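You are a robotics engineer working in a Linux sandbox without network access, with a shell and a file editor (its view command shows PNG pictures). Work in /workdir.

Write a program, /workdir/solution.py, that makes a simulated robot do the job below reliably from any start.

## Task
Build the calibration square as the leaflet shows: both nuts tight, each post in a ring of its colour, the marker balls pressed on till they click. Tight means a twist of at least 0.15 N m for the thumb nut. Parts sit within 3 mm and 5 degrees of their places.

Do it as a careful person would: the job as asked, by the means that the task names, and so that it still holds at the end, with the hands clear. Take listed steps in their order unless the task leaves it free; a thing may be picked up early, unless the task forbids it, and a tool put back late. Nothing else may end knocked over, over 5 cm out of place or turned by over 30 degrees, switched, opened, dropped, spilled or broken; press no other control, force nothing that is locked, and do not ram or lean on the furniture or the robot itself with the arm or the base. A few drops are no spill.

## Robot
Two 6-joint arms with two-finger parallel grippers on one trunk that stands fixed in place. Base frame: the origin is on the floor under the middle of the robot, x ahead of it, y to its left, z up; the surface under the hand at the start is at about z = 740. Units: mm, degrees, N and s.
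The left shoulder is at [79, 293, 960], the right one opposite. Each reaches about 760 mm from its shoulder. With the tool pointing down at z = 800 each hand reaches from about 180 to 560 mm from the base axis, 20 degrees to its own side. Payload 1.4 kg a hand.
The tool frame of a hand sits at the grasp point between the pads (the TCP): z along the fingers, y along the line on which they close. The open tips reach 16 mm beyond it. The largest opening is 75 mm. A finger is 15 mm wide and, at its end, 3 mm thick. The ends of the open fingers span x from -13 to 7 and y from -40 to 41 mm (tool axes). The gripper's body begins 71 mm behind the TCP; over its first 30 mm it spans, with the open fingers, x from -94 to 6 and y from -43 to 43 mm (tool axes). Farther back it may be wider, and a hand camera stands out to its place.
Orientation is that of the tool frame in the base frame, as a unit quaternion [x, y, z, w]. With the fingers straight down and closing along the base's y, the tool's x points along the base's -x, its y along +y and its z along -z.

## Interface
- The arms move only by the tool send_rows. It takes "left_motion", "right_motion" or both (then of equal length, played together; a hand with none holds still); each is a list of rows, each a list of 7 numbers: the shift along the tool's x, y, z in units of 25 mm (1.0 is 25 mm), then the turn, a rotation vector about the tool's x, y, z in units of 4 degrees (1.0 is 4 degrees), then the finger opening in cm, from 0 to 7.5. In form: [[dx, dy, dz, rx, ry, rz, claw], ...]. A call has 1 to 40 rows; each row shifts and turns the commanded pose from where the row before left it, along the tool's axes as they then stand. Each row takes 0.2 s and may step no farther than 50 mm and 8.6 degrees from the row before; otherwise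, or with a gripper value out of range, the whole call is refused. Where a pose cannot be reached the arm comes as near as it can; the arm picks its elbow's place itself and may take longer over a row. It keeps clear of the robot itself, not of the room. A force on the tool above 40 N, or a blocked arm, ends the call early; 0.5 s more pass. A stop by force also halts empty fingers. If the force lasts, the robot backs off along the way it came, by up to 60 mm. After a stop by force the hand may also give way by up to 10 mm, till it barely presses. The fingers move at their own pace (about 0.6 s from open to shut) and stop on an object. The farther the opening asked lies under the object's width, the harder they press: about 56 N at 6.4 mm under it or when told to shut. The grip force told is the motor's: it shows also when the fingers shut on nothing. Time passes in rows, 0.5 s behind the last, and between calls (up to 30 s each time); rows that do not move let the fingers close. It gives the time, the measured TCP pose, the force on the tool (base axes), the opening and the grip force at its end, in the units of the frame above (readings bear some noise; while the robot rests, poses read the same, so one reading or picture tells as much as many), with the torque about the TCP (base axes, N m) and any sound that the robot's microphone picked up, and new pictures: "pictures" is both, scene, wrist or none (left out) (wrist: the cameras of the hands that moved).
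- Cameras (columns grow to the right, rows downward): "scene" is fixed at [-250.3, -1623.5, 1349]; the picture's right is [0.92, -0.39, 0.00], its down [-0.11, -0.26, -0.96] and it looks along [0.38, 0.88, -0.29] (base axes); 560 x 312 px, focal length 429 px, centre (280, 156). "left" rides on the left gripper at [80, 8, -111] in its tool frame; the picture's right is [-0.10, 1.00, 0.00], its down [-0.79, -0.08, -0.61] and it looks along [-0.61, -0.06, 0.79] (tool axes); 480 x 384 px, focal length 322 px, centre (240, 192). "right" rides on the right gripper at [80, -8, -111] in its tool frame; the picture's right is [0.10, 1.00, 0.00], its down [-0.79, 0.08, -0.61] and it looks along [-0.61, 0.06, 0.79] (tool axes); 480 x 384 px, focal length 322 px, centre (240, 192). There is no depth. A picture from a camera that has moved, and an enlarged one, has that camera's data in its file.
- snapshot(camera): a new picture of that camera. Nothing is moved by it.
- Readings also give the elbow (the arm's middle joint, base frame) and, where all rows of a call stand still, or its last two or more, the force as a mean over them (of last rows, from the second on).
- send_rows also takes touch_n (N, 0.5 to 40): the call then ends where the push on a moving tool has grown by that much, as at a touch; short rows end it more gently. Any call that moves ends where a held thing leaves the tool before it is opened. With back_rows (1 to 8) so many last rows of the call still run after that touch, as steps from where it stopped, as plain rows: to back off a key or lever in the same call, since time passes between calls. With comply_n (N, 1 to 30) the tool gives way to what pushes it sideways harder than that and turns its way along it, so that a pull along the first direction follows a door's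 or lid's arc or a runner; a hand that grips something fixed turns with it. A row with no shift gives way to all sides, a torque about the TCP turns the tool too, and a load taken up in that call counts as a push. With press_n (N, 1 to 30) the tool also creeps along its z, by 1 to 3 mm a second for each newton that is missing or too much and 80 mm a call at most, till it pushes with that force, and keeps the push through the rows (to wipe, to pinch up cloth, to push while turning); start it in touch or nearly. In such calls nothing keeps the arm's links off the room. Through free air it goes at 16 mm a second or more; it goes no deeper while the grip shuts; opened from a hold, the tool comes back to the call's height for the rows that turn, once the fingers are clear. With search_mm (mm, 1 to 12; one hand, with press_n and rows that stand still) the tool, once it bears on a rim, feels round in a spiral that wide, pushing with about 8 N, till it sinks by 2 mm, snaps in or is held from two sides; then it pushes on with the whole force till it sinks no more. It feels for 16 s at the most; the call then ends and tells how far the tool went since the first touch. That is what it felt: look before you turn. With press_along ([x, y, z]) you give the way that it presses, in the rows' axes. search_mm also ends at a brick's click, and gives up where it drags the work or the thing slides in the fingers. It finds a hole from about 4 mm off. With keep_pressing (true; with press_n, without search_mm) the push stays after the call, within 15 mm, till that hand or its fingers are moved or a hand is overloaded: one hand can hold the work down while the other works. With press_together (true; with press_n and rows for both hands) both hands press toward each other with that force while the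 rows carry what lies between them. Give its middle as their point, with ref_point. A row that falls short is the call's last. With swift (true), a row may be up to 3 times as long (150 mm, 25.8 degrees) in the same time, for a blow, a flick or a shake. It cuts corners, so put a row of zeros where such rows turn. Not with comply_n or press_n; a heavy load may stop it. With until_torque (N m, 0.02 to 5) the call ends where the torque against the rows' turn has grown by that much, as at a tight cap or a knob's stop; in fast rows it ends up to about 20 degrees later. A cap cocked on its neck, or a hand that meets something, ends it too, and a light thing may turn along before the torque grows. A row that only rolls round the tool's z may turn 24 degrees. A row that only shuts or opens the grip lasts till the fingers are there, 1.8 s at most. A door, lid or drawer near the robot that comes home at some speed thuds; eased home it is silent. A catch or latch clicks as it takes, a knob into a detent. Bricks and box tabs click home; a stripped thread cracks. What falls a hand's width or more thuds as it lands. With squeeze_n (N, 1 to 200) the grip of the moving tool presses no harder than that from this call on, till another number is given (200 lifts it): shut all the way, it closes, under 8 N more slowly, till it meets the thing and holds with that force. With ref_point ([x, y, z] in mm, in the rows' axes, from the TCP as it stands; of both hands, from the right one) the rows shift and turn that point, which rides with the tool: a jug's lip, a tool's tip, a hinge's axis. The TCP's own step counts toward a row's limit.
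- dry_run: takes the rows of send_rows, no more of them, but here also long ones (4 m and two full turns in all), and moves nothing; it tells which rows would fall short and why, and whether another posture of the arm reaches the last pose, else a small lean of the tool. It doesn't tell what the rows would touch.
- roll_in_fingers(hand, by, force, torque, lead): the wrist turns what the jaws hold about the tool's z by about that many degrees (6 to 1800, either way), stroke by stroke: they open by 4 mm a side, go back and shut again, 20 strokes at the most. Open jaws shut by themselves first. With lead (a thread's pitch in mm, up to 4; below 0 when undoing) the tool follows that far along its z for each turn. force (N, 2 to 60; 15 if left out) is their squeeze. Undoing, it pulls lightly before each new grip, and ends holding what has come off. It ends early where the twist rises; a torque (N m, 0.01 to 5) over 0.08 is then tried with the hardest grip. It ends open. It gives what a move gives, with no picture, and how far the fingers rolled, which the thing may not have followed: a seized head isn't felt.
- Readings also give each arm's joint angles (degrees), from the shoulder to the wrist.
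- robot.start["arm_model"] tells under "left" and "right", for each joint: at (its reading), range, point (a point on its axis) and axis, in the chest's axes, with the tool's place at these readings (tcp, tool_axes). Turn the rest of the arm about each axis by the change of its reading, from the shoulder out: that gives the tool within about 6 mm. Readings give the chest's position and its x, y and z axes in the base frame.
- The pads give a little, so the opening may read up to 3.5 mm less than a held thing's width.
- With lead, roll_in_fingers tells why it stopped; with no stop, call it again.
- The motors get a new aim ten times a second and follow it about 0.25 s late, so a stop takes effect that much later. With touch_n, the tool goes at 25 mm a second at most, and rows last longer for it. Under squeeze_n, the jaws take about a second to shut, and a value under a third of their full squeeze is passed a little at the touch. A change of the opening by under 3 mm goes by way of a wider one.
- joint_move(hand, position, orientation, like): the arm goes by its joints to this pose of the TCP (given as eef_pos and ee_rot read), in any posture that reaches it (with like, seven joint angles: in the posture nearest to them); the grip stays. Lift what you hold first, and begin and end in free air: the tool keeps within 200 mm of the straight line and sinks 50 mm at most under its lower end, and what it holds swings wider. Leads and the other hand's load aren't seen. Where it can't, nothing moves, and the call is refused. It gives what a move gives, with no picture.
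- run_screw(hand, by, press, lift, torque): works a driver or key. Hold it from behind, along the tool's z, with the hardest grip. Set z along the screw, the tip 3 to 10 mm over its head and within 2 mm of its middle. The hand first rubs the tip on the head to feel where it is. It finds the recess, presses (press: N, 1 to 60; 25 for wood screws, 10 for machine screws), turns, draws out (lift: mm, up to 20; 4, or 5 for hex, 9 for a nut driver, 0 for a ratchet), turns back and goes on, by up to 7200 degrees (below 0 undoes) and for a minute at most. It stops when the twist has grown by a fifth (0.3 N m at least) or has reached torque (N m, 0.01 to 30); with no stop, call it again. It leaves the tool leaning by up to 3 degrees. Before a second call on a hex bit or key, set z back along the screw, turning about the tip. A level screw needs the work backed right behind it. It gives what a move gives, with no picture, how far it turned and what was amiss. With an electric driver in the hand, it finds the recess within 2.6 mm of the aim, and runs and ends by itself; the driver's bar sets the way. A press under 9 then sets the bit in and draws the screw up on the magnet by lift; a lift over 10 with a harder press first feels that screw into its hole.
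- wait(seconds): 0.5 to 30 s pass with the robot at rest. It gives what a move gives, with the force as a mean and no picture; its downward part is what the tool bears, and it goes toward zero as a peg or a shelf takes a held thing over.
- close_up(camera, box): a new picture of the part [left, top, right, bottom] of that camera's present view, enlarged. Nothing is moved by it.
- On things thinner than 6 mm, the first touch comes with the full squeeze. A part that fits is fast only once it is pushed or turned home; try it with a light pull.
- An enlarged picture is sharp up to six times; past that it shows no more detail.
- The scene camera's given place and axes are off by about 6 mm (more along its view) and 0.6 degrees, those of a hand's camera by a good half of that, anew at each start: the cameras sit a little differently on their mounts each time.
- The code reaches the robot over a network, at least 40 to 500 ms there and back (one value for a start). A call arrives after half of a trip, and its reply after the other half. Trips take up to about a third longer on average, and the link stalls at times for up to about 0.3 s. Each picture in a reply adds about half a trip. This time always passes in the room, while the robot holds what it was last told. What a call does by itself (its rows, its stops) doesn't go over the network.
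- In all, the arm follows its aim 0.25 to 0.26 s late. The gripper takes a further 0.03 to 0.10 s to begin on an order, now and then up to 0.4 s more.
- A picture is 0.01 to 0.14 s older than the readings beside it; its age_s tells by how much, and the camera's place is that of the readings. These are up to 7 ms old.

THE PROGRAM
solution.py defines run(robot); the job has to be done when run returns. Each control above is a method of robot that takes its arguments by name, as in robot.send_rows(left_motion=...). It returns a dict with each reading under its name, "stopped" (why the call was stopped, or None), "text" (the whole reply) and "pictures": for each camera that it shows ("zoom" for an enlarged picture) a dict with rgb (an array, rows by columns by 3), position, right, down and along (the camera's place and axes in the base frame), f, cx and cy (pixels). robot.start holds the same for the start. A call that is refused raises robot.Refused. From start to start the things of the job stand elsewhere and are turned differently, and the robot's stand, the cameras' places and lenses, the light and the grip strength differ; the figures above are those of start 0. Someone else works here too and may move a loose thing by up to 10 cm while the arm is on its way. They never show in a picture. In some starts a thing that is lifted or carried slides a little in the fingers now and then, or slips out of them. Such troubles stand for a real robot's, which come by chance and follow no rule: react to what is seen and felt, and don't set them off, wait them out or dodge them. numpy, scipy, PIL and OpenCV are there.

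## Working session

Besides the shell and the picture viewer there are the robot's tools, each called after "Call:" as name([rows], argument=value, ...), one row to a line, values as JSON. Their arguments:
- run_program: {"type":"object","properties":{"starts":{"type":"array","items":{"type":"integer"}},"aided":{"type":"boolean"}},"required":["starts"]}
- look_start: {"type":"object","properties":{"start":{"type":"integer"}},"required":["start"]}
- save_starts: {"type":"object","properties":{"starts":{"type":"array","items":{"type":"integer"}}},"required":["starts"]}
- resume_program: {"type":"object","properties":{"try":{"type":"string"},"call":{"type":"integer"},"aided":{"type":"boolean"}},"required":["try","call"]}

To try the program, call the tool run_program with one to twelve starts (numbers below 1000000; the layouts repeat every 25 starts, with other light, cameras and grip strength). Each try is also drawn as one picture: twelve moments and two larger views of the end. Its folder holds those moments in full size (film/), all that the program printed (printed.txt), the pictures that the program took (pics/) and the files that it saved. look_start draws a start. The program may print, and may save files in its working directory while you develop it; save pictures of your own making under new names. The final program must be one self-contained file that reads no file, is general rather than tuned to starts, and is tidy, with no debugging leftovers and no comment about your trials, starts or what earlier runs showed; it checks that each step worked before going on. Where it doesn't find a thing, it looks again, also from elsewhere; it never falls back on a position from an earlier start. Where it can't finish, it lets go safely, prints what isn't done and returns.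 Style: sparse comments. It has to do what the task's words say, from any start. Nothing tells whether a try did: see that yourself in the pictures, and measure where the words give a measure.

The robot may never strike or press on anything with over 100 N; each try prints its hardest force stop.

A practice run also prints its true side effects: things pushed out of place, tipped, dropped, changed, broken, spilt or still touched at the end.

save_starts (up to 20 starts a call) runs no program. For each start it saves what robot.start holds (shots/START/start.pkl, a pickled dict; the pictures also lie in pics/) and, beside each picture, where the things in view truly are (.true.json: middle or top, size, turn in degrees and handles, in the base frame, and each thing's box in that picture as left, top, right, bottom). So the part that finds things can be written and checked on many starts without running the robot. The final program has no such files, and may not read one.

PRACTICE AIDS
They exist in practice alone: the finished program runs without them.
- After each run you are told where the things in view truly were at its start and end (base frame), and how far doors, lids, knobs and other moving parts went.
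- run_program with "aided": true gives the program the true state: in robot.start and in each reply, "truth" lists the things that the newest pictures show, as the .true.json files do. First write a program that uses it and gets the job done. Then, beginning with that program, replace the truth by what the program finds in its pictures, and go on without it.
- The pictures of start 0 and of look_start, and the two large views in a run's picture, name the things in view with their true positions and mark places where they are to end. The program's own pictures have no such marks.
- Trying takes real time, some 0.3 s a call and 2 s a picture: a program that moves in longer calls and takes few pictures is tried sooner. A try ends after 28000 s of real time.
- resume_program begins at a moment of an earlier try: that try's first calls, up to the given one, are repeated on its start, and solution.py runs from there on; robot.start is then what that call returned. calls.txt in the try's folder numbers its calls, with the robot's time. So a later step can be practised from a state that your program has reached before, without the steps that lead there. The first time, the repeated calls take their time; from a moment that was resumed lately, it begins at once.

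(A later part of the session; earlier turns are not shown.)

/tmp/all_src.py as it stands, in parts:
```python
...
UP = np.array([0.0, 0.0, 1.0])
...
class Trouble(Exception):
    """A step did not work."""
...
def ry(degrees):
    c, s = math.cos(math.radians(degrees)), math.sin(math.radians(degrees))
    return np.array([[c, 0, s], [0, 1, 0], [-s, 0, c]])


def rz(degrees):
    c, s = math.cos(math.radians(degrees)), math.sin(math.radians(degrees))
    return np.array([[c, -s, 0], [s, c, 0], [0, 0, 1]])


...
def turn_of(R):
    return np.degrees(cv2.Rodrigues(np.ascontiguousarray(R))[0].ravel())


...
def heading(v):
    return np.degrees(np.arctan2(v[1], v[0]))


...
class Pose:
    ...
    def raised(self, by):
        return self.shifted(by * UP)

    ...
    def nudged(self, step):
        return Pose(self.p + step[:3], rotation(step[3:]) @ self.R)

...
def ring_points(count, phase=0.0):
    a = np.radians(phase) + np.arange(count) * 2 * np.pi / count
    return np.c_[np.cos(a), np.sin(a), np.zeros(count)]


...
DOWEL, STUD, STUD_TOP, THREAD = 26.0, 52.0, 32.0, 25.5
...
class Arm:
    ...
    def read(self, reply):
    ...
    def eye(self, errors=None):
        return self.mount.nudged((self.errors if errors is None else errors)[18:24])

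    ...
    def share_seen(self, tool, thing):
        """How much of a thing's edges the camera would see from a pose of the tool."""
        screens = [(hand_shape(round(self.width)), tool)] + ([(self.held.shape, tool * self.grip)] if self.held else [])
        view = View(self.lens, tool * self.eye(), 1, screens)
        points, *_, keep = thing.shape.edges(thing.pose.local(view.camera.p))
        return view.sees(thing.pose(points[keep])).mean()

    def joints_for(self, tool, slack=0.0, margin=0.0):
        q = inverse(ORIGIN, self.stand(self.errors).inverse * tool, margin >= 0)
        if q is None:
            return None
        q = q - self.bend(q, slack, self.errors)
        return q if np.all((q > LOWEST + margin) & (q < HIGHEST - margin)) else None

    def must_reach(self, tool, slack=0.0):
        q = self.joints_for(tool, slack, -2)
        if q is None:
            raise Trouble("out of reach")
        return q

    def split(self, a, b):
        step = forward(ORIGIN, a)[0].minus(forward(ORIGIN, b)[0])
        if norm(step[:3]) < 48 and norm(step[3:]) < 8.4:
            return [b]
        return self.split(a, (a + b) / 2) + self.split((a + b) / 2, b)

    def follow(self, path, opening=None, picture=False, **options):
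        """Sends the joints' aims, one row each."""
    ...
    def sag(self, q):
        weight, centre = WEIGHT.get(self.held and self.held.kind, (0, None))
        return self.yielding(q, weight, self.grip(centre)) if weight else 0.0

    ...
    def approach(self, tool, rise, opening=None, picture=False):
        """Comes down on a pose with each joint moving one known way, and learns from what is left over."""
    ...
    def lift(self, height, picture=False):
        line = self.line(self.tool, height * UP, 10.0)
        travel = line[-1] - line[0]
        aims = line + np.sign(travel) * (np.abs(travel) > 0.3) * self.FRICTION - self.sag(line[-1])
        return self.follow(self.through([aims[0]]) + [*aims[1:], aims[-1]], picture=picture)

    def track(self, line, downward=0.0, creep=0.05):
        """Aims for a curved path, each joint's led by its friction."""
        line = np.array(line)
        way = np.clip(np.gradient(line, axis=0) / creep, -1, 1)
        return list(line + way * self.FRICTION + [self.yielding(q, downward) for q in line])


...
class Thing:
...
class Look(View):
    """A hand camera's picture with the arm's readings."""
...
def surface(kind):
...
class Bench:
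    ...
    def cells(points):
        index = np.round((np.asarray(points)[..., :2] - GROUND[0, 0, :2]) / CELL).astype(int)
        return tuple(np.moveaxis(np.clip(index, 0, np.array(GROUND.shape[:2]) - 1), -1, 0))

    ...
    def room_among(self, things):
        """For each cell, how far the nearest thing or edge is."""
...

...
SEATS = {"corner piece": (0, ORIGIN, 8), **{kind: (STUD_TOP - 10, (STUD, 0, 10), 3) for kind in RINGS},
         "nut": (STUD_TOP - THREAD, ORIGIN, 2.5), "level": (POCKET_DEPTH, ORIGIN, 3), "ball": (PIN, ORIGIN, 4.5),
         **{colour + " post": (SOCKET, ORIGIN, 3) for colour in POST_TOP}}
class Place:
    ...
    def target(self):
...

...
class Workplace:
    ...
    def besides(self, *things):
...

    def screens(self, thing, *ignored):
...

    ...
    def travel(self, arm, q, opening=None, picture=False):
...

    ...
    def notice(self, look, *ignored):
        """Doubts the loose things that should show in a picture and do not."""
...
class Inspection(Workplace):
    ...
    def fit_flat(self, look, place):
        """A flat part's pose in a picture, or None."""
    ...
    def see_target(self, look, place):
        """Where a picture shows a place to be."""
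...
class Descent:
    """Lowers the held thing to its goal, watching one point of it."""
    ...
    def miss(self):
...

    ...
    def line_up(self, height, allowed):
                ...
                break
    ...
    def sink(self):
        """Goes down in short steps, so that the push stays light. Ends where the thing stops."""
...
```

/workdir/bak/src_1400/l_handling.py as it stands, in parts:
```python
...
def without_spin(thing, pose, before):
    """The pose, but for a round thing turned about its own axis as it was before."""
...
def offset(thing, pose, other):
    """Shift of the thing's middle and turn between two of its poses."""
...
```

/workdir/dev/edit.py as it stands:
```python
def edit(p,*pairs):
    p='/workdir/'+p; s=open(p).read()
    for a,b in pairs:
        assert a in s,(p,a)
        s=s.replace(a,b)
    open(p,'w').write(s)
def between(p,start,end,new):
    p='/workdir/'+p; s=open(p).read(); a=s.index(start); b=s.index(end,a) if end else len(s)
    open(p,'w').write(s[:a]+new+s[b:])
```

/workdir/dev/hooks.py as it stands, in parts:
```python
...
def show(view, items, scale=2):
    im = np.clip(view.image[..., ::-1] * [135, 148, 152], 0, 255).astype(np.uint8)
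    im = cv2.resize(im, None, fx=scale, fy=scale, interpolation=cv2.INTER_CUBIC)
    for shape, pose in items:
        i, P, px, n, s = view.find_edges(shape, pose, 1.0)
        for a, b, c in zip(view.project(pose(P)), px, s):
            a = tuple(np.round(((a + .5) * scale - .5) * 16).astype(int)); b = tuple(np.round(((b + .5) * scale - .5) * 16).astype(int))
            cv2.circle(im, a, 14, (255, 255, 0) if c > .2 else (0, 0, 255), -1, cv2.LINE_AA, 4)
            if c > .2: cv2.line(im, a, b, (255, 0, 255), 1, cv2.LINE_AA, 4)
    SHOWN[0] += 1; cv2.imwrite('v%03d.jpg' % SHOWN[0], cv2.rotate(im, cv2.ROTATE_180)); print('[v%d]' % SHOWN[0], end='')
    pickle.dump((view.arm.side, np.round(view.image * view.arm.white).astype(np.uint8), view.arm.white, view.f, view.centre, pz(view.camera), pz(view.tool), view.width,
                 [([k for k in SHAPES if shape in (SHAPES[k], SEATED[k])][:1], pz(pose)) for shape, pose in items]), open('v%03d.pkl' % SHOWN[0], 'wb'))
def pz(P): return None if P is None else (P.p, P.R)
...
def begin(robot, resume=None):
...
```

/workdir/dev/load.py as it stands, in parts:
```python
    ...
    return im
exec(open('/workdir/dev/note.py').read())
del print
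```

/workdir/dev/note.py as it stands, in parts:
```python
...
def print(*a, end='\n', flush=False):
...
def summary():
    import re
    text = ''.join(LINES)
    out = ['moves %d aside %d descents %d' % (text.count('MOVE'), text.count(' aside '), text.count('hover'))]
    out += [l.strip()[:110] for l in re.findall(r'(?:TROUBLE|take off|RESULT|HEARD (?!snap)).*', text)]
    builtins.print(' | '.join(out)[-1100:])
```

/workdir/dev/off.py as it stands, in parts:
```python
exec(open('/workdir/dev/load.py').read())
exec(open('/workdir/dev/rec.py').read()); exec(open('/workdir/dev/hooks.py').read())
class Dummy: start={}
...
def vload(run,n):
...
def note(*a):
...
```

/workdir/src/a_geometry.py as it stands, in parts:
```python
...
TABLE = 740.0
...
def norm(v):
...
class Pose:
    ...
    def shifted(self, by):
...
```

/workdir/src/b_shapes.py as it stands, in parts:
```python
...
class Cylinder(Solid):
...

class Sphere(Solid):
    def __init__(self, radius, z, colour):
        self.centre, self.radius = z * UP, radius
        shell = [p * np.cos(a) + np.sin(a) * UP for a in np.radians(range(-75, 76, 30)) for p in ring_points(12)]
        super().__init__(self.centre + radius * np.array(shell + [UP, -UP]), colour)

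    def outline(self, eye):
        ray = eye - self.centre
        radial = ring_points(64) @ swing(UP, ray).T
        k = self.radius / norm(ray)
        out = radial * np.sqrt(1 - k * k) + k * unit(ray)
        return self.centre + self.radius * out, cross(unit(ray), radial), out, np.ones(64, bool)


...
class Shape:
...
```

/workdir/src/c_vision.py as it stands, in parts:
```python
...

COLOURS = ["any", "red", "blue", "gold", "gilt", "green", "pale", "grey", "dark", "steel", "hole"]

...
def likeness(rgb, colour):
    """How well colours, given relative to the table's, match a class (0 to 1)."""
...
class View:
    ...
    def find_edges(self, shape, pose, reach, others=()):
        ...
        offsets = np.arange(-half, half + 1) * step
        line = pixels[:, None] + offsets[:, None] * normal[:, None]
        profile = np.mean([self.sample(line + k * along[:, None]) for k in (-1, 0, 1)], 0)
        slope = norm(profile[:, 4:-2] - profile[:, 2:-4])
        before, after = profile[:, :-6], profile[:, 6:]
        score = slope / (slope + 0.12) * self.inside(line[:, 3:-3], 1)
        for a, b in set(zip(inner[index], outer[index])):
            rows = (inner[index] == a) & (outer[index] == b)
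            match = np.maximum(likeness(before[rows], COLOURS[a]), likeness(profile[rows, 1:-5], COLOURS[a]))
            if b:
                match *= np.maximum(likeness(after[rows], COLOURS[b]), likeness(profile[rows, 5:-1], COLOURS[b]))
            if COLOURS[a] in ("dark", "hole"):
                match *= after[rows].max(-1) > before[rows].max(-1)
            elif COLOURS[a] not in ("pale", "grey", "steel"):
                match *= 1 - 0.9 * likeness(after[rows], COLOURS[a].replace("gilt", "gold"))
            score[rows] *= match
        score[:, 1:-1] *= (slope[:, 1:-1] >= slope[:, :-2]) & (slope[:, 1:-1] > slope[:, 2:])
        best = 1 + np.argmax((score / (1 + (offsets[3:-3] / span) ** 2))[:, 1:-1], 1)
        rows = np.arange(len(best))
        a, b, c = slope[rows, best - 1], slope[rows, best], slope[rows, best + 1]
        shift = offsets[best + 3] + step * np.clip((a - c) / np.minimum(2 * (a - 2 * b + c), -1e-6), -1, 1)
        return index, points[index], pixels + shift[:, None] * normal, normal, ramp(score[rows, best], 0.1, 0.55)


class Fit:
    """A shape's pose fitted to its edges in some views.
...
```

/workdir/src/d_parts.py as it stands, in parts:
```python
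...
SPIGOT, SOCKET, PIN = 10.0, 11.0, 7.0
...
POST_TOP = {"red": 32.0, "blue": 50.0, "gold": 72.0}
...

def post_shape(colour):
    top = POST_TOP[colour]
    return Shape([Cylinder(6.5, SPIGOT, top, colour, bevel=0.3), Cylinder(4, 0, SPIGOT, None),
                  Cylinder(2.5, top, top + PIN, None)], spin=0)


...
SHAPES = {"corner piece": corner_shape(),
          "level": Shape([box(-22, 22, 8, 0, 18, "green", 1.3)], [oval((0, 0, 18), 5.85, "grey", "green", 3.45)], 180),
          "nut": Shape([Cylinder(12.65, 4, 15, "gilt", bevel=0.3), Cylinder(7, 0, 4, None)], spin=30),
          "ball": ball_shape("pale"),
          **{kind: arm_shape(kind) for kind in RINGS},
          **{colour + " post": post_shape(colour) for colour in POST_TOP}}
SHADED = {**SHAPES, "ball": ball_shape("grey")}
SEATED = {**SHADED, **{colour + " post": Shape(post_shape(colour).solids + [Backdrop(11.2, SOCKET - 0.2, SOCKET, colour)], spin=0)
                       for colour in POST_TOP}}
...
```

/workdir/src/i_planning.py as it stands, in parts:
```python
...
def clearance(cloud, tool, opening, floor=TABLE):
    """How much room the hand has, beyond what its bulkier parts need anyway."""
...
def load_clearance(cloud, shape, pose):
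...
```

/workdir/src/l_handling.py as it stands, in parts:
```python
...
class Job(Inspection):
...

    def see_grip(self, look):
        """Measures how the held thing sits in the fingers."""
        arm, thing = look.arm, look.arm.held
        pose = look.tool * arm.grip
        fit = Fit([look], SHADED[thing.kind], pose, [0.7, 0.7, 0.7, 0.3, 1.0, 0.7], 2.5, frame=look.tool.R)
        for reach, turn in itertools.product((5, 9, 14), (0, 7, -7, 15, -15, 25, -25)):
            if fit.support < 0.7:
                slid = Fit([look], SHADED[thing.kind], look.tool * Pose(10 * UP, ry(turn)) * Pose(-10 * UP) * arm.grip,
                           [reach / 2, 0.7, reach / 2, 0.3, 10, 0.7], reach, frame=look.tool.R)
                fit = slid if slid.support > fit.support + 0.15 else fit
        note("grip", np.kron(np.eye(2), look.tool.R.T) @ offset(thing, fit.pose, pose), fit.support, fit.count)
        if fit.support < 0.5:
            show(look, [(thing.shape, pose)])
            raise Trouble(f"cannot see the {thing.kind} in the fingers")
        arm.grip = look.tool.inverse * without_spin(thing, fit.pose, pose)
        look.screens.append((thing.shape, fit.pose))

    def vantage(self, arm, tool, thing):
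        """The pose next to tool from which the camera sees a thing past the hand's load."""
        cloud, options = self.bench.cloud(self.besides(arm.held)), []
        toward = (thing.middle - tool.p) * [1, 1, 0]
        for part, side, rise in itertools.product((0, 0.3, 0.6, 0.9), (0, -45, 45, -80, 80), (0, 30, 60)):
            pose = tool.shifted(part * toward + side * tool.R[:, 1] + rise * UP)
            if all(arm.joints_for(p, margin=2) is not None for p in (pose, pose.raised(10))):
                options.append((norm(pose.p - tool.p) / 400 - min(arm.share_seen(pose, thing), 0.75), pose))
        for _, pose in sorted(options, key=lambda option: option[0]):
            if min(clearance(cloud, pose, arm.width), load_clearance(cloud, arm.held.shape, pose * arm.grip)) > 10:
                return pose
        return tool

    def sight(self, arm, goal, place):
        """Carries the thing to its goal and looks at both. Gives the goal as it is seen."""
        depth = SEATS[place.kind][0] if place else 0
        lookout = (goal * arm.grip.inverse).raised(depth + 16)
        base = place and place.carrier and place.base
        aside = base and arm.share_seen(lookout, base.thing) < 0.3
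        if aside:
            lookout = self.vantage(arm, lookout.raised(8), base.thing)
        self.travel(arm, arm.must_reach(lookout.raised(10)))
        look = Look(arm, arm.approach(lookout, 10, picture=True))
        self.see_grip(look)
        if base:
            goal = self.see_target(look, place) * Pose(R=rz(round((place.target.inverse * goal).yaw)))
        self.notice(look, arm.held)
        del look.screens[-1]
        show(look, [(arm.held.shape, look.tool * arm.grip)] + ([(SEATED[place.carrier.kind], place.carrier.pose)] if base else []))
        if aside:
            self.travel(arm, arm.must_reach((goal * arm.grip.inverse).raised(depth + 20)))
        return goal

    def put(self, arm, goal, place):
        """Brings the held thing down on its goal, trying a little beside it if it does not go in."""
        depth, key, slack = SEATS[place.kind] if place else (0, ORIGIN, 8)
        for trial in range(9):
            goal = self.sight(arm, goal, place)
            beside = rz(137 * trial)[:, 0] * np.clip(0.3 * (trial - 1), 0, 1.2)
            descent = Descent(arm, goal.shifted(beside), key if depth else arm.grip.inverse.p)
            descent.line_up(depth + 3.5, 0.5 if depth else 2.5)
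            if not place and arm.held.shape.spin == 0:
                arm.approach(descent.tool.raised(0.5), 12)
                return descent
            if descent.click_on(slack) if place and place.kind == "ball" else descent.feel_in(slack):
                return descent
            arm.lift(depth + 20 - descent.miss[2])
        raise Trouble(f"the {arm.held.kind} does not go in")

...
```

```bash
cd /workdir/dev && python - <<'E'
from edit import *
edit('src/b_shapes.py',
 ('''class Sphere(Solid):''','''class Rims(Cylinder):
    """Shows only its ends, as between two fingers."""

    def outline(self, eye):
        return [column[:80] for column in super().outline(eye)]


class Sphere(Solid):'''))
edit('src/d_parts.py',
 ('''def post_shape(colour):
    top = POST_TOP[colour]
    return Shape([Cylinder(6.5, SPIGOT, top, colour, bevel=0.3),''','''def post_shape(colour, body=Cylinder, prefix=""):
    top = POST_TOP[colour]
    return Shape([body(6.5, SPIGOT, top, prefix + colour, bevel=0.3),'''),
 ('''SEATED = {''','''HELD = {**SHADED, **{colour + " post": post_shape(colour, Rims, "shaded ") for colour in POST_TOP}}
SEATED = {'''))
edit('src/c_vision.py',
 ('''"steel", "hole"]''','''"steel", "hole",
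           "shaded red", "shaded blue", "shaded gold"]'''),
 ('''            match = np.maximum(likeness(before[rows], COLOURS[a]), likeness(profile[rows, 1:-5], COLOURS[a]))
''','''            colour = COLOURS[a].split()[-1]
            match = np.maximum(likeness(before[rows], colour), likeness(profile[rows, 1:-5], colour))
'''),
 ('''            if COLOURS[a] in ("dark", "hole"):''','''            if colour in ("dark", "hole"):'''),
 ('''            elif COLOURS[a] not in ("pale", "grey", "steel"):
                match *= 1 - 0.9 * likeness(after[rows], COLOURS[a].replace("gilt", "gold"))
''','''            elif colour not in ("pale", "grey", "steel"):
                match *= 1 - 0.9 * likeness(after[rows], colour.replace("gilt", "gold"))
            if colour != COLOURS[a]:
                match = np.maximum(match, likeness(before[rows], "hole") * likeness(after[rows], "pale"))
'''))
between('src/l_handling.py','    def see_grip(','    def vantage(','''    def see_grip(self, look):
        """Measures how the held thing sits in the fingers. It may have slid down or swung between the pads."""
        arm, thing, tool = look.arm, look.arm.held, look.tool
        pose, shape = tool * arm.grip, HELD[thing.kind]
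        fit = Fit([look], shape, pose, [0.7, 0.7, 0.7, 0.3, 1.0, 0.7], 2.5, frame=tool.R)
        for turn, drop in itertools.product((0, 7, -7, 15, -15, 25, -25), (0, 4, 8, 13)):
            if fit.support < 0.8:
                start = (tool * Pose(10 * UP, ry(turn)) * Pose(-10 * UP) * arm.grip).raised(-drop)
                slid = Fit([look], shape, start, [0.7, 1.0, 4, 5 if turn else 2, 0.3, 0.7], 4, frame=rz(heading(tool.R[:, 1])))
                if slid.support > fit.support + (0.3 if turn and slid.support < 0.8 else 0.12):
                    fit = slid
        note("grip", np.kron(np.eye(2), look.tool.R.T) @ offset(thing, fit.pose, pose), fit.support, fit.count)
        if fit.support < 0.4:
            show(look, [(thing.shape, pose)])
            raise Trouble(f"cannot see the {thing.kind} in the fingers")
        arm.grip = tool.inverse * without_spin(thing, fit.pose, pose)
        look.screens.append((thing.shape, fit.pose))

''')
edit('src/l_handling.py',
 ("lookout = (goal * arm.grip.inverse).raised(depth + 16)",'lookout = (goal * arm.grip.inverse).raised(depth + (28 if "post" in arm.held.kind else 16))'))
E
cat > /tmp/t.py <<'E'
exec(open('off.py').read())
import re,glob
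class A: pass
def show(*a): pass
for run in ['036_start6','036_start13','036_start7','035_start4']:
    log=open(f'/workdir/runs/{run}/log.txt').read()
    for m in re.finditer(r'\] grip (\[.*?\]) (\S+) (\d+)\n(?:[^\n\[]*(?:\[[^v][^\n]*)?\n)*?\[v(\d+)\]',log):
        v,items=vload(run,int(m[4])); k,p=items[0]
        if 'post' not in k and float(m[2])>.8: continue
        off=np.array(m[1][1:-1].split(),float)
        if 'TROUBLE' not in log[m.end():m.end()+12]:
            c=Pose(SHAPES[k].middle); p=(p*c).nudged(-np.kron(np.eye(2),v.tool.R)@off)*c.inverse
        a=A(); a.held=Thing(k,p); a.grip=v.tool.inverse*p; v.arm=a
        print(run[9:],m[4],k,'was',m[1],m[2],end=' now')
        try: Job.see_grip(None,v)
        except Trouble: pass
E
python /tmp/t.py
```

```text
6 24 level was [-0.2 -0.1 -0.3 -0.0 -0.1 0.1] 0.8 now grip [-0.2 -0.1 -0.3 -0.0 -0.1 0.1] 0.8 49
6 30 red post was [0.2 0.0 0.1 0.0 0.0 -0.0] 0.89 now grip [0.2 -0.0 0.0 0.0 0.0 -0.0] 1.0 25
6 33 gold post was [0.1 0.1 0.1 -0.0 0.1 0.0] 0.88 now grip [0.1 0.1 -0.2 -0.0 0.2 0.0] 1.0 23
6 36 gold post was [0.6 0.0 0.3 -0.0 0.5 0.0] 0.79 now grip [0.6 -0.0 0.1 -0.0 0.7 0.0] 0.89 17
6 39 red post was [0.3 0.0 0.2 -0.0 -0.2 -0.0] 0.56 now grip [0.3 0.0 0.2 -0.0 -0.2 0.0] 0.61 11
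6 42 blue post was [0.1 0.0 0.1 -0.0 0.0 -0.0] 0.5 now grip [0.1 0.0 0.1 -0.0 0.1 -0.0] 0.5 9
6 45 blue post was [4.0 -0.9 4.0 -0.1 -12.1 -0.0] 0.48 now grip [0.1 0.0 19.3 0.0 13.8 0.0] 0.58 14
6 48 blue post was [-2.3 0.2 3.7 -0.0 2.5 -0.0] 0.69 now grip [0.2 0.1 0.1 0.0 -0.0 0.0] 0.62 8
6 59 blue post was [0.3 0.1 0.2 0.0 0.1 0.0] 0.65 now grip [0.3 0.1 0.2 0.0 0.1 0.0] 0.71 12
13 5 long arm was [0.1 -0.2 0.3 0.0 0.1 0.1] 0.7 now grip [0.1 -0.2 0.3 0.0 0.1 0.1] 0.7 196
13 13 short arm was [0.2 0.0 -0.4 -0.0 -0.0 -0.1] 0.71 now grip [0.2 0.0 -0.4 -0.0 -0.0 -0.1] 0.71 243
13 32 gold post was [-0.5 0.1 -0.3 -0.0 -0.4 -0.0] 0.78 now grip [-0.5 0.2 -0.3 -0.0 -0.3 -0.0] 0.94 16
13 35 blue post was [0.2 0.3 0.1 -0.0 0.0 0.0] 0.47 now grip [0.2 0.3 0.1 -0.0 -0.0 0.0] 0.47 9
13 38 gold post was [0.1 -0.4 0.0 0.0 0.1 -0.0] 0.68 now grip [0.1 -0.3 0.0 0.1 0.1 -0.0] 0.84 21
13 42 blue post was [0.1 0.1 0.1 -0.0 -0.2 -0.0] 0.6 now grip [0.1 0.1 0.1 -0.0 -0.2 0.0] 0.67 10
13 45 red post was [-0.1 0.1 0.0 0.0 -0.2 -0.0] 0.56 now grip [-0.1 0.1 0.0 -0.0 -0.2 -0.0] 0.75 12
13 48 red post was [3.6 0.7 0.3 -0.0 -25.7 0.0] 0.61 now grip [0.0 0.4 0.0 -0.0 -0.1 0.0] 0.7 14
13 52 blue post was [-0.0 0.2 0.0 -0.0 -0.2 0.0] 0.63 now grip [-0.0 0.2 0.0 -0.0 -0.2 0.0] 0.68 13
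13 55 red post was [-0.1 0.0 0.1 -0.0 0.0 0.0] 1.0 now grip [-0.1 -0.0 0.1 0.0 0.1 -0.0] 1.0 23
13 58 red post was [0.0 -0.0 0.2 -0.0 0.2 -0.0] 1.0 now grip [0.0 -0.0 0.2 0.0 0.2 0.0] 1.0 22
13 61 red post was [-0.1 0.0 0.1 0.0 0.2 0.0] 1.0 now grip [-0.1 -0.0 0.1 0.0 0.2 0.0] 1.0 22
13 64 red post was [-0.0 -0.0 0.2 -0.0 0.2 -0.0] 1.0 now grip [0.0 -0.0 0.2 0.0 0.2 0.0] 1.0 22
13 67 red post was [0.5 0.1 0.4 -0.0 0.1 -0.0] 1.0 now grip [0.5 0.1 0.4 0.0 0.1 0.0] 1.0 22
13 70 red post was [0.0 -0.1 0.2 0.0 0.1 0.0] 1.0 now grip [0.0 -0.1 0.2 0.0 0.2 0.0] 1.0 22
13 73 red post was [0.4 -0.0 0.4 -0.0 0.2 -0.0] 1.0 now grip [0.4 -0.0 0.4 -0.0 0.2 -0.0] 1.0 21
13 76 red post was [-0.0 0.1 0.2 -0.0 0.2 -0.0] 1.0 now grip [0.0 0.0 0.2 0.0 0.2 0.0] 1.0 22
13 79 red post was [0.0 -0.0 0.2 0.0 0.2 0.0] 1.0 now grip [0.0 -0.0 0.2 0.0 0.2 0.0] 1.0 22
13 82 red post was [0.2 -0.0 0.3 0.0 0.2 0.0] 1.0 now grip [0.2 0.0 0.3 0.0 0.2 0.0] 1.0 22
13 85 red post was [0.1 0.0 0.2 -0.0 0.2 -0.0] 1.0 now grip [0.1 -0.1 0.2 0.0 0.2 0.0] 1.0 22
13 88 red post was [0.3 0.1 0.3 0.0 0.2 0.0] 0.97 now grip [0.3 0.1 0.3 0.0 0.2 0.0] 1.0 23
13 91 red post was [0.3 -0.0 0.4 0.0 0.2 0.0] 1.0 now grip [0.3 -0.1 0.4 0.0 0.2 0.0] 1.0 22
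13 94 red post was [0.3 -0.0 0.3 0.0 0.2 0.0] 1.0 now grip [0.3 -0.0 0.3 0.0 0.2 0.0] 1.0 22
13 97 red post was [0.1 -0.0 0.3 -0.0 0.2 -0.0] 1.0 now grip [0.1 -0.0 0.3 0.0 0.2 0.0] 1.0 22
13 100 red post was [0.8 0.0 0.6 0.0 0.2 0.0] 1.0 now grip [0.8 -0.0 0.6 0.0 0.2 0.0] 1.0 22
13 103 red post was [0.0 -0.0 0.2 -0.0 0.1 -0.0] 1.0 now grip [0.0 -0.0 0.2 0.0 0.2 -0.0] 1.0 21
13 106 red post was [0.3 0.0 0.3 -0.0 0.2 -0.0] 1.0 now grip [0.3 -0.0 0.3 0.0 0.2 0.0] 1.0 22
13 109 red post was [0.3 0.1 0.3 -0.0 0.1 -0.0] 1.0 now grip [0.3 0.1 0.3 0.0 0.2 0.0] 1.0 21
13 112 red post was [0.5 0.0 0.4 0.0 0.2 0.0] 1.0 now grip [0.5 -0.0 0.4 0.0 0.2 0.0] 1.0 22
13 115 red post was [0.2 0.1 0.3 0.0 0.2 0.0] 0.97 now grip [0.2 0.0 0.3 0.0 0.2 0.0] 1.0 22
13 118 red post was [0.7 -0.0 0.6 0.0 0.1 0.0] 1.0 now grip [0.7 -0.0 0.6 0.0 0.2 0.0] 1.0 22
13 121 red post was [-0.0 0.1 0.1 -0.0 0.2 -0.0] 0.97 now grip [-0.1 -0.0 0.1 0.0 0.2 0.0] 1.0 22
13 124 red post was [0.2 0.1 0.3 -0.0 0.2 -0.0] 1.0 now grip [0.2 0.0 0.3 0.0 0.2 0.0] 1.0 21
7 8 long arm was [0.1 -0.3 -0.4 0.0 0.1 -0.0] 0.41 now grip [0.1 -0.3 -0.4 0.0 0.1 -0.0] 0.41 229
7 36 gold post was [-0.4 -0.2 -0.4 0.0 0.1 -0.0] 0.88 now grip [-0.4 -0.2 -0.4 0.0 0.1 0.0] 0.94 15
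7 39 blue post was [-0.1 -0.2 -0.0 0.0 -0.1 0.0] 0.59 now grip [-0.1 -0.2 -0.0 0.0 -0.1 0.0] 0.65 11
7 42 blue post was [-0.0 -0.3 0.0 0.0 -0.1 -0.0] 0.89 now grip [-0.0 -0.3 0.0 0.0 -0.1 -0.0] 0.89 16
7 45 red post was [0.1 -0.2 0.1 -0.0 -0.1 -0.0] 0.82 now grip [0.1 -0.2 0.1 -0.0 -0.1 0.0] 0.89 16
7 48 red post was [0.1 -0.1 0.1 -0.0 -0.0 0.0] 0.88 now grip [0.1 -0.1 0.1 -0.0 -0.0 0.0] 0.94 16
7 51 gold post was [-0.3 -0.3 -0.2 0.0 -0.2 -0.0] 0.72 now grip [-0.4 -0.3 -0.5 0.0 0.1 -0.0] 0.89 16
7 54 gold post was [0.2 -0.1 0.0 0.0 0.5 0.0] 0.56 now grip [0.1 0.0 -0.0 -0.0 0.4 0.0] 0.76 13
4 14 long arm was [1.9 -0.3 3.3 0.0 -4.9 -0.1] 0.39 now grip [2.0 -0.3 3.3 -0.1 -4.8 -0.1] 0.39 150
4 17 long arm was [0.3 -0.4 -0.3 -0.1 -0.1 -0.2] 0.55 now grip [0.3 -0.4 -0.3 -0.1 -0.1 -0.2] 0.62 219
4 32 red post was [-0.4 -0.2 -0.2 0.0 -0.1 -0.0] 0.92 now grip [-0.4 -0.2 -0.2 0.0 -0.1 -0.0] 0.91 21
4 35 blue post was [-0.5 -0.5 -0.4 0.1 -0.0 -0.0] 0.95 now grip [-0.5 -0.5 -0.4 0.1 -0.0 -0.0] 0.95 20
4 38 gold post was [-0.3 -0.3 -0.1 0.0 -0.2 -0.0] 0.88 now grip [-0.3 -0.3 -0.1 0.0 -0.2 -0.0] 0.87 20
4 41 gold post was [-0.4 -0.3 -0.2 0.1 -0.2 -0.0] 0.76 now grip [-0.4 -0.2 -0.3 0.0 -0.1 -0.0] 0.78 18
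4 45 blue post was [-0.5 -0.1 -0.3 -0.0 -0.2 -0.0] 0.71 now grip [-0.5 -0.1 -0.3 -0.0 -0.2 0.0] 0.65 11
4 48 red post was [0.1 -0.1 0.1 -0.0 -0.1 -0.0] 0.71 now grip [0.1 -0.1 0.1 -0.0 -0.1 -0.0] 0.71 12
4 60 ball was [0.0 -0.2 0.0 0.0 -0.1 -0.0] 0.51 now grip [0.2 0.0 0.1 -0.0 0.0 0.0] 0.33 29
```

```bash
cd /workdir/dev && python - <<'E'
from edit import *
between('src/l_handling.py','    def see_grip(','    def put(','''    def look_from(self, arm, tool):
        self.travel(arm, arm.must_reach(tool.raised(10)))
        return Look(arm, arm.approach(tool, 10, picture=True))

    def first_free(self, arm, options, default):
        """The cheapest of some poses that the hand can take with its load."""
        cloud = self.bench.cloud(self.besides(arm.held))
        for _, pose in sorted(options, key=lambda option: option[0]):
            if (all(arm.joints_for(p, margin=2) is not None for p in (pose, pose.raised(10))) and min(
                    clearance(cloud, pose, arm.width), load_clearance(cloud, arm.held.shape, pose * arm.grip)) > 10):
                return pose
        return default

    def vantage(self, arm, tool, thing):
        """The pose next to tool from which the camera sees a thing past the hand's load."""
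        toward = (thing.middle - tool.p) * [1, 1, 0]
        poses = [tool.shifted(part * toward + side * tool.R[:, 1] + rise * UP) for part, side, rise in
                 itertools.product((0, 0.3, 0.6, 0.9), (0, -45, 45, -80, 80), (0, 30, 60))]
        return self.first_free(arm, [(norm(pose.p - tool.p) / 400 - min(arm.share_seen(pose, thing), 0.75), pose)
                                     for pose in poses], tool)

    def over_bare_bench(self, arm, tool):
        """The pose next to tool from which the camera sees the hand's load against the bare bench."""
        room, options = self.bench.room_among(self.besides(arm.held)), []
        for distance, way, rise in itertools.product((45, 80, 120), ring_points(8), (15, 50)):
            pose = tool.shifted(distance * way + rise * UP)
            eye = (pose * arm.eye()).p
            rays = (pose * arm.grip)(surface(arm.held.kind)[::5]) - eye
            behind = eye + rays * ((TABLE - eye[2]) / np.minimum(rays[:, 2:], -1))
            options.append((norm(pose.p - tool.p) / 25 - np.minimum(room[self.bench.cells(behind)], 25).mean(), pose))
        return self.first_free(arm, options, tool)

    def check_grip(self, look):
        """Whether the held thing sits in the fingers as it did."""
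        arm, thing, pose = look.arm, look.arm.held, look.tool * look.arm.grip
        fit = Fit([look], HELD[thing.kind], pose, [0.7, 0.7, 0.7, 0.3, 1.0, 0.7], 2.5, frame=look.tool.R)
        note("grip", np.kron(np.eye(2), look.tool.R.T) @ offset(thing, fit.pose, pose), fit.support, fit.count)
        good = fit.support > (0.8 if thing.kind == "ball" else 0.6) and norm(offset(thing, fit.pose, pose)[:3]) < 1.2
        if good:
            arm.grip = look.tool.inverse * without_spin(thing, fit.pose, pose)
        look.screens.append((thing.shape, look.tool * arm.grip))
        return good

    def find_grip(self, look):
        """Measures a held thing that may have slid down or swung between the pads."""
        arm, thing, tool, best = look.arm, look.arm.held, look.tool, (0.4, None)
        for turn, drop in itertools.product((0, 7, -7, 15, -15, 25, -25), (0, 4, 8, 12, 17)):
            if best[0] < 0.85:
                start = (tool * Pose(10 * UP, ry(turn)) * Pose(-10 * UP) * arm.grip).raised(-drop)
                fit = Fit([look], HELD[thing.kind], start, [0.7, 0.7, 4, 5 if turn else 2, 0.3, 0.7], 4,
                          frame=rz(heading(tool.R[:, 1])))
                best = max(best, (fit.support - 0.1 * (turn != 0) - drop / 300, fit.pose), key=lambda option: option[0])
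        show(look, [(HELD[thing.kind], best[1] or tool * arm.grip)])
        if not best[1]:
            raise Trouble(f"cannot see the {thing.kind} in the fingers")
        note("REGRIP", np.kron(np.eye(2), tool.R.T) @ offset(thing, best[1], tool * arm.grip), best[0])
        arm.grip = tool.inverse * without_spin(thing, best[1], tool * arm.grip)

    def sight(self, arm, goal, place):
        """Carries the thing to its goal and looks at both. Gives the goal as it is seen."""
        depth = SEATS[place.kind][0] if place else 0
        base = place and place.carrier and place.base
        for first in (True, False):
            lookout = (goal * arm.grip.inverse).raised(depth + (28 if "post" in arm.held.kind else 16))
            aside = base and arm.share_seen(lookout, base.thing) < 0.3
            if aside:
                lookout = self.vantage(arm, lookout.raised(8), base.thing)
            look = self.look_from(arm, lookout)
            if self.check_grip(look) or not first:
                break
            self.find_grip(self.look_from(arm, self.over_bare_bench(arm, lookout)))
        if base:
            goal = self.see_target(look, place) * Pose(R=rz(round((place.target.inverse * goal).yaw)))
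        self.notice(look, arm.held)
        del look.screens[-1]
        show(look, [(HELD[arm.held.kind], look.tool * arm.grip)] + ([(SEATED[place.carrier.kind], place.carrier.pose)] if base else []))
        if aside:
            self.travel(arm, arm.must_reach((goal * arm.grip.inverse).raised(depth + 20)))
        return goal

''')
edit('dev/hooks.py',("if shape in (SHAPES[k], SEATED[k])","if shape in (SHAPES[k], SEATED[k], HELD[k])"))
edit('dev/note.py',("TROUBLE|take off","REGRIP|TROUBLE|take off"))
E
grep -n "def heading" -A3 ../src/a_geometry.py; grep -n "__bool__\|__len__" ../src/a_geometry.py; cd ..; for s in 5 10 8 7; do echo == $s; grep -A14 "MOVE.* arm .*place" runs/036_start$s/log.txt | grep "sunk\|drawn\|pushed\|MOVE.*arm" | cut -c1-170 | head -12; done; grep -B60 "does not go in" runs/036_start5/log.txt | grep -v "grip\|flat\|sunk" | cut -c1-150 | head -40
```

```text
83:def heading(v):
84-    return np.degrees(np.arctan2(v[1], v[0]))
85-
86-
== 5
[v3][ck41 140s] MOVE long arm right place [552.7 -168.6 740.0] [291.7 -119.9 740.0] 0.64 12.0
 -0.5,0.4,18.3 -0.5,-0.8,11.3 0.0,-1.1,9.0 drawn [-0.5 -0.4 8.9]
 0.5,-0.0,4.1 0.7,-1.0,1.9   sunk [-0.9 -0.5 0.3] [-2.2 0.2 1.0]
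[v6][ck61 188s] MOVE short arm left place [689.0 207.1 740.0] [290.7 -119.9 740.0] 0.84 12.0
 0.0,0.9,20.2 -0.6,1.1,13.4 0.3,0.6,10.7 drawn [0.0 1.6 10.4]
 0.4,0.2,10.7  pushed 5 [0.3 1.2 10.1] [-0.9 0.3 3.3]
  pushed 5 [-0.2 1.0 10.1] [-0.8 1.9 1.7]
   sunk [-0.2 0.3 -0.3] [-0.8 1.9 1.7]
 -0.7,1.5,16.5 0.3,1.3,11.3 0.4,1.2,11.0 drawn [-0.1 2.3 10.9]
 0.5,0.9,10.9  pushed 5 [0.2 1.9 10.3] [-1.4 1.8 2.5]
[v17][ck200 461s] MOVE short arm left place [299.3 27.0 740.0] [291.2 -120.5 740.0] 0.15 0.0
 1.0,-0.0,19.9 1.1,0.9,13.3 0.7,1.1,10.8 drawn [0.5 1.5 10.6]
== 10
[v3][ck40 147s] MOVE long arm left place [500.9 168.1 740.0] [291.8 -59.6 740.0] 0.51 12.0
 -1.0,2.3,22.9  pushed 5 [-1.8 1.8 18.6] [-3.0 5.6 -0.6]
 1.7,-3.5,18.1  pushed 5 [1.0 -4.3 17.4] [1.9 -2.1 1.9]
   sunk [-0.3 0.1 0.1] [1.9 -2.1 1.9]
 -0.2,0.7,20.7 0.1,0.1,13.7 0.3,0.3,10.8 drawn [-1.9 -0.5 6.5]
 -0.4,-0.3,1.5 -0.2,-0.2,1.5   sunk [0.2 0.2 -0.3] [0.6 -1.8 1.7]
[v7][ck74 223s] MOVE short arm left place [540.4 269.3 740.0] [291.1 -60.3 740.0] 0.69 12.0
 -0.2,0.5,18.4 1.1,0.9,11.0 1.1,1.0,10.2 drawn [1.0 0.9 10.4]
 1.0,0.7,10.1  pushed 5 [0.3 0.3 9.5] [2.1 -1.2 2.4]
  pushed 5 [-0.1 -0.0 9.4] [-0.1 -0.4 3.2]
   sunk [-0.1 0.3 -0.0] [-0.1 -0.4 3.2]
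 0.6,-0.2,19.5 0.9,0.6,13.3 0.9,0.3,10.5 drawn [0.8 0.3 10.5]
== 8
[v3][ck45 147s] MOVE short arm left place [341.0 304.7 740.0] [309.4 38.4 740.0] 0.11 0.0
 -0.7,-0.4,22.0 -0.7,-0.5,21.7  pushed 5 [-0.4 -0.5 21.0] [2.0 -1.6 3.8]
  pushed 5 [-0.1 -0.4 21.1] [1.7 -2.3 3.6]
   sunk [0.0 -0.2 -0.0] [1.7 -2.3 3.6]
 0.6,-0.3,19.2 0.5,0.1,12.6 1.0,0.2,7.1 1.5,-0.1,2.7 1.6,-0.6,0.2   sunk [-0.3 -0.1 -0.2] [-2.5 2.4 0.9]
[v10][ck87 232s] MOVE long arm right place [555.5 44.5 740.0] [309.6 39.6 740.0] 1.18 24.0
[v12][ck102 262s] MOVE long arm right place [620.2 -121.5 740.0] [309.6 39.6 740.0] 0.51 0.0
 0.1,0.3,19.0 0.0,-1.2,11.4 0.7,-0.1,8.8 drawn [1.0 -0.6 8.8]
 -0.0,0.4,7.7  pushed 5 [-0.9 -0.4 7.3] [-1.5 -1.5 1.5]
  pushed 5 [-0.4 -0.7 7.3] [0.2 0.3 1.3]
   sunk [0.1 0.4 -0.0] [0.2 0.3 1.3]
 -0.5,0.1,19.1 -0.1,-0.4,12.6 0.7,-0.2,9.4 0.8,-0.1,9.3 drawn [0.8 -0.6 9.5]
== 7
[v6][ck56 175s] MOVE long arm right place [651.9 34.6 740.0] [288.3 39.0 740.0] 2.44 24.0
[v9][ck77 232s] MOVE short arm left place [530.6 112.1 740.0] [288.3 39.0 740.0] 0.16 0.0
[ck85 253s] MOVE short arm left place [516.0 59.9 740.0] [288.3 39.0 740.0] 0.16 0.0
 0.8,0.0,19.6 1.2,1.0,13.6 1.2,0.7,10.2 0.9,0.6,9.8 drawn [1.4 1.3 9.8]
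 0.2,-0.4,9.7  pushed 5 [0.8 0.8 9.4] [0.7 -0.7 1.1]
  pushed 5 [1.4 1.2 9.3] [2.2 -0.9 2.1]
   sunk [-0.6 0.7 0.3] [2.2 -0.9 2.1]
 0.2,0.7,17.9 0.8,0.9,10.9 1.0,0.7,6.5 1.0,0.6,6.1  pushed 5 [1.3 2.0 4.0] [-1.8 -1.8 2.8]
[v14][ck124 332s] MOVE long arm right place [354.6 -479.1 740.0] [288.5 38.2 740.0] 0.14 0.0
 0.5,1.0,22.3  pushed 5 [0.6 0.5 22.0] [0.0 0.2 -0.5]
  pushed 5 [0.8 0.3 21.9] [1.0 0.3 1.0]
   sunk [-0.1 -0.3 -0.1] [1.0 0.3 1.0]
[v8]   hover 1 [-0.3 -0.1 0.4]
 0.0,0.9,20.2 -0.6,1.1,13.4 0.3,0.6,10.7 drawn [0.0 1.6 10.4]
 0.4,0.2,10.7  pushed 5 [0.3 1.2 10.1] [-0.9 0.3 3.3]
  pushed 5 [-0.2 1.0 10.1] [-0.8 1.9 1.7]
[v9]   hover 2 [0.0 0.1 -0.4]
 -0.7,1.5,16.5 0.3,1.3,11.3 0.4,1.2,11.0 drawn [-0.1 2.3 10.9]
 0.5,0.9,10.9  pushed 5 [0.2 1.9 10.3] [-1.4 1.8 2.5]
  pushed 5 [-0.5 1.5 10.4] [-0.7 -0.4 2.2]
[v10]   hover 1 [-0.2 0.6 -0.0]
 1.2,-0.4,22.7  pushed 5 [0.4 -0.1 21.8] [-2.2 2.6 1.3]
  pushed 5 [0.3 -0.3 21.8] [-1.1 1.7 2.5]
[v11]   hover 4 [-0.5 0.3 -1.9]
 0.7,0.2,20.5 0.6,0.7,15.6 0.2,1.4,11.0 0.5,1.4,10.6 drawn [0.3 2.1 10.4]
 0.2,1.0,10.8  pushed 5 [0.4 1.8 9.9] [-0.6 0.4 2.0]
  pushed 5 [-0.0 1.7 9.5] [-0.9 -0.4 2.0]
[v12]   hover 1 [-0.4 -0.1 0.3]
 0.6,0.4,20.2 0.8,0.8,13.9 1.3,0.6,10.7 1.3,0.5,10.4 drawn [1.2 1.2 10.5]
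 1.4,0.1,10.6  pushed 5 [1.4 1.0 10.3] [-1.9 1.0 1.9]
  pushed 5 [0.8 1.1 10.1] [-5.8 5.5 1.2]
[v13]   hover 2 [0.4 0.4 -0.6]
 -0.2,0.8,19.4 0.5,1.5,12.1 0.3,1.1,10.4 drawn [0.4 1.8 10.4]
 -0.4,0.3,10.3  pushed 5 [-0.5 1.6 9.2] [-1.5 1.3 2.1]
  pushed 5 [0.0 1.8 9.3] [-1.1 0.8 2.4]
[v14]   hover 2 [-0.3 0.3 0.6]
 0.5,-0.5,20.9 0.2,0.0,15.1 0.8,1.0,10.8 0.9,0.6,10.5 drawn [1.0 1.4 10.5]
 0.9,0.4,10.3  pushed 5 [0.8 1.1 9.6] [1.2 -1.7 1.8]
  pushed 5 [0.8 1.6 9.2] [-0.3 0.3 2.6]
[v15]   hover 2 [-0.1 -0.6 1.1]
 0.2,-1.3,23.0 0.4,-0.9,22.4  pushed 5 [-0.4 -0.7 22.0] [-2.5 2.7 1.1]
  pushed 5 [-0.5 -1.3 22.1] [-0.1 -0.6 2.5]
[v16]   hover 3 [-0.2 0.6 -1.2]
 -0.1,0.4,17.7 0.5,0.4,11.6 0.4,0.7,10.3 drawn [0.3 0.9 10.5]
 0.2,0.4,10.4  pushed 5 [0.1 0.9 9.3] [1.0 -1.8 3.0]
  pushed 5 [0.2 0.9 9.0] [2.1 -3.7 3.8]
 TROUBLE: the short arm does not go in 
```

```bash
cd /workdir && grep -n "MOVE short" -A3 runs/036_start5/log.txt | head -5 | cut -c1-120; cat > dev/t_b.py <<'E'
def peek(job, d, place, tag):
    arm = d.arm
    look = Look(arm, arm.follow([arm.aim], picture=True))
    pose = look.tool * arm.grip
    held = Fit([look], arm.held.shape, pose, [0.7, 0.7, 0.7, 0.3, 1.0, 0.7], 2.5, frame=look.tool.R)
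    look.screens.append((arm.held.shape, held.pose))
    c = job.fit_flat(look, place.carrier)
    show(look, [(arm.held.shape, held.pose), (SHAPES['corner piece'], c)], 3)
    rel = (c * place.offset).inverse * held.pose
    builtins.print(tag, 'miss', d.miss.round(1), 'rel at stud', (rel((STUD, 0, 10)) - [STUD, 0, 10]).round(1), 'yaw %.1f' % rel.yaw, 'tilt', turn_of(rel.R)[:2].round(1))
def run(robot):
    job, move, place = begin(robot, RESUME)
    arm = move.arm
    try:
        for trial in range(5):
            goal = job.sight(arm, move.goal, place)
            d = Descent(arm, goal, (STUD, 0, 10))
            d.line_up(25.5, 0.5)
            peek(job, d, place, 'hover')
            d.sink()
            peek(job, d, place, 'sunk')
            if 7 < d.miss[2] < 14:
                for side in (3, -6, 6):
                    line = arm.line(arm.tool, side * goal.R[:, 1], 1.5)
                    aims = arm.track(line - arm.sag(arm.q), 1.0, 0.02)
                    arm.follow(aims + aims[-1:])
                    peek(job, d, place, ' side')
                    if d.miss[2] < 6: break
            arm.lift(42 - d.miss[2])
    except Exception: builtins.print(traceback.format_exc()[-700:])
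RESUME = ('036_start5', 66)
E
ls runs/036_start5/ck6*; python dev/build.py rec note hooks t_b
```

```text
19:[v6][ck61 188s] MOVE short arm left place [689.0 207.1 740.0] [290.7 -119.9 740.0] 0.84 12.0
20-[v7] seen [1.1 0.2 0.0 0.0 -0.0 -0.0] 0.96 435
21- closed 31.9 [1.8 0.6 1.5]
22-[ck67 207s] grip [0.4 -0.1 0.1 -0.0 0.1 -0.1] 0.89 438
--
runs/036_start5/ck61.pkl
runs/036_start5/ck610.pkl
runs/036_start5/ck615.pkl
runs/036_start5/ck628.pkl
runs/036_start5/ck633.pkl
runs/036_start5/ck644.pkl
runs/036_start5/ck651.pkl
runs/036_start5/ck662.pkl
runs/036_start5/ck667.pkl
runs/036_start5/ck67.pkl
runs/036_start5/ck677.pkl
runs/036_start5/ck682.pkl
runs/036_start5/ck694.pkl
runs/036_start5/ck699.pkl
2352 lines
```

```bash
cd /workdir; cat dev/t_b.py; ls runs | tail -5; wc -l src/*
```

```text
def peek(job, d, place, tag):
    arm = d.arm
    look = Look(arm, arm.follow([arm.aim], picture=True))
    pose = look.tool * arm.grip
    held = Fit([look], arm.held.shape, pose, [0.7, 0.7, 0.7, 0.3, 1.0, 0.7], 2.5, frame=look.tool.R)
    look.screens.append((arm.held.shape, held.pose))
    c = job.fit_flat(look, place.carrier)
    show(look, [(arm.held.shape, held.pose), (SHAPES['corner piece'], c)], 3)
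    rel = (c * place.offset).inverse * held.pose
    builtins.print(tag, 'miss', d.miss.round(1), 'rel at stud', (rel((STUD, 0, 10)) - [STUD, 0, 10]).round(1), 'yaw %.1f' % rel.yaw, 'tilt', turn_of(rel.R)[:2].round(1))
def run(robot):
    job, move, place = begin(robot, RESUME)
    arm = move.arm
    try:
        for trial in range(5):
            goal = job.sight(arm, move.goal, place)
            d = Descent(arm, goal, (STUD, 0, 10))
            d.line_up(25.5, 0.5)
            peek(job, d, place, 'hover')
            d.sink()
            peek(job, d, place, 'sunk')
            if 7 < d.miss[2] < 14:
                for side in (3, -6, 6):
                    line = arm.line(arm.tool, side * goal.R[:, 1], 1.5)
                    aims = arm.track(line - arm.sag(arm.q), 1.0, 0.02)
                    arm.follow(aims + aims[-1:])
                    peek(job, d, place, ' side')
                    if d.miss[2] < 6: break
            arm.lift(42 - d.miss[2])
    except Exception: builtins.print(traceback.format_exc()[-700:])
RESUME = ('036_start5', 66)
036_start5
036_start6
036_start7
036_start8
036_start9
   139 src/a_geometry.py
   163 src/b_shapes.py
   173 src/c_vision.py
    63 src/d_parts.py
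    54 src/e_kinematics.py
   193 src/f_arm.py
   262 src/g_finding.py
    98 src/h_bench.py
   144 src/i_planning.py
   319 src/j_job.py
   143 src/k_inspect.py
    95 src/k_nuts.py
   387 src/l_handling.py
    10 src/z_run.txt
  2243 total
```

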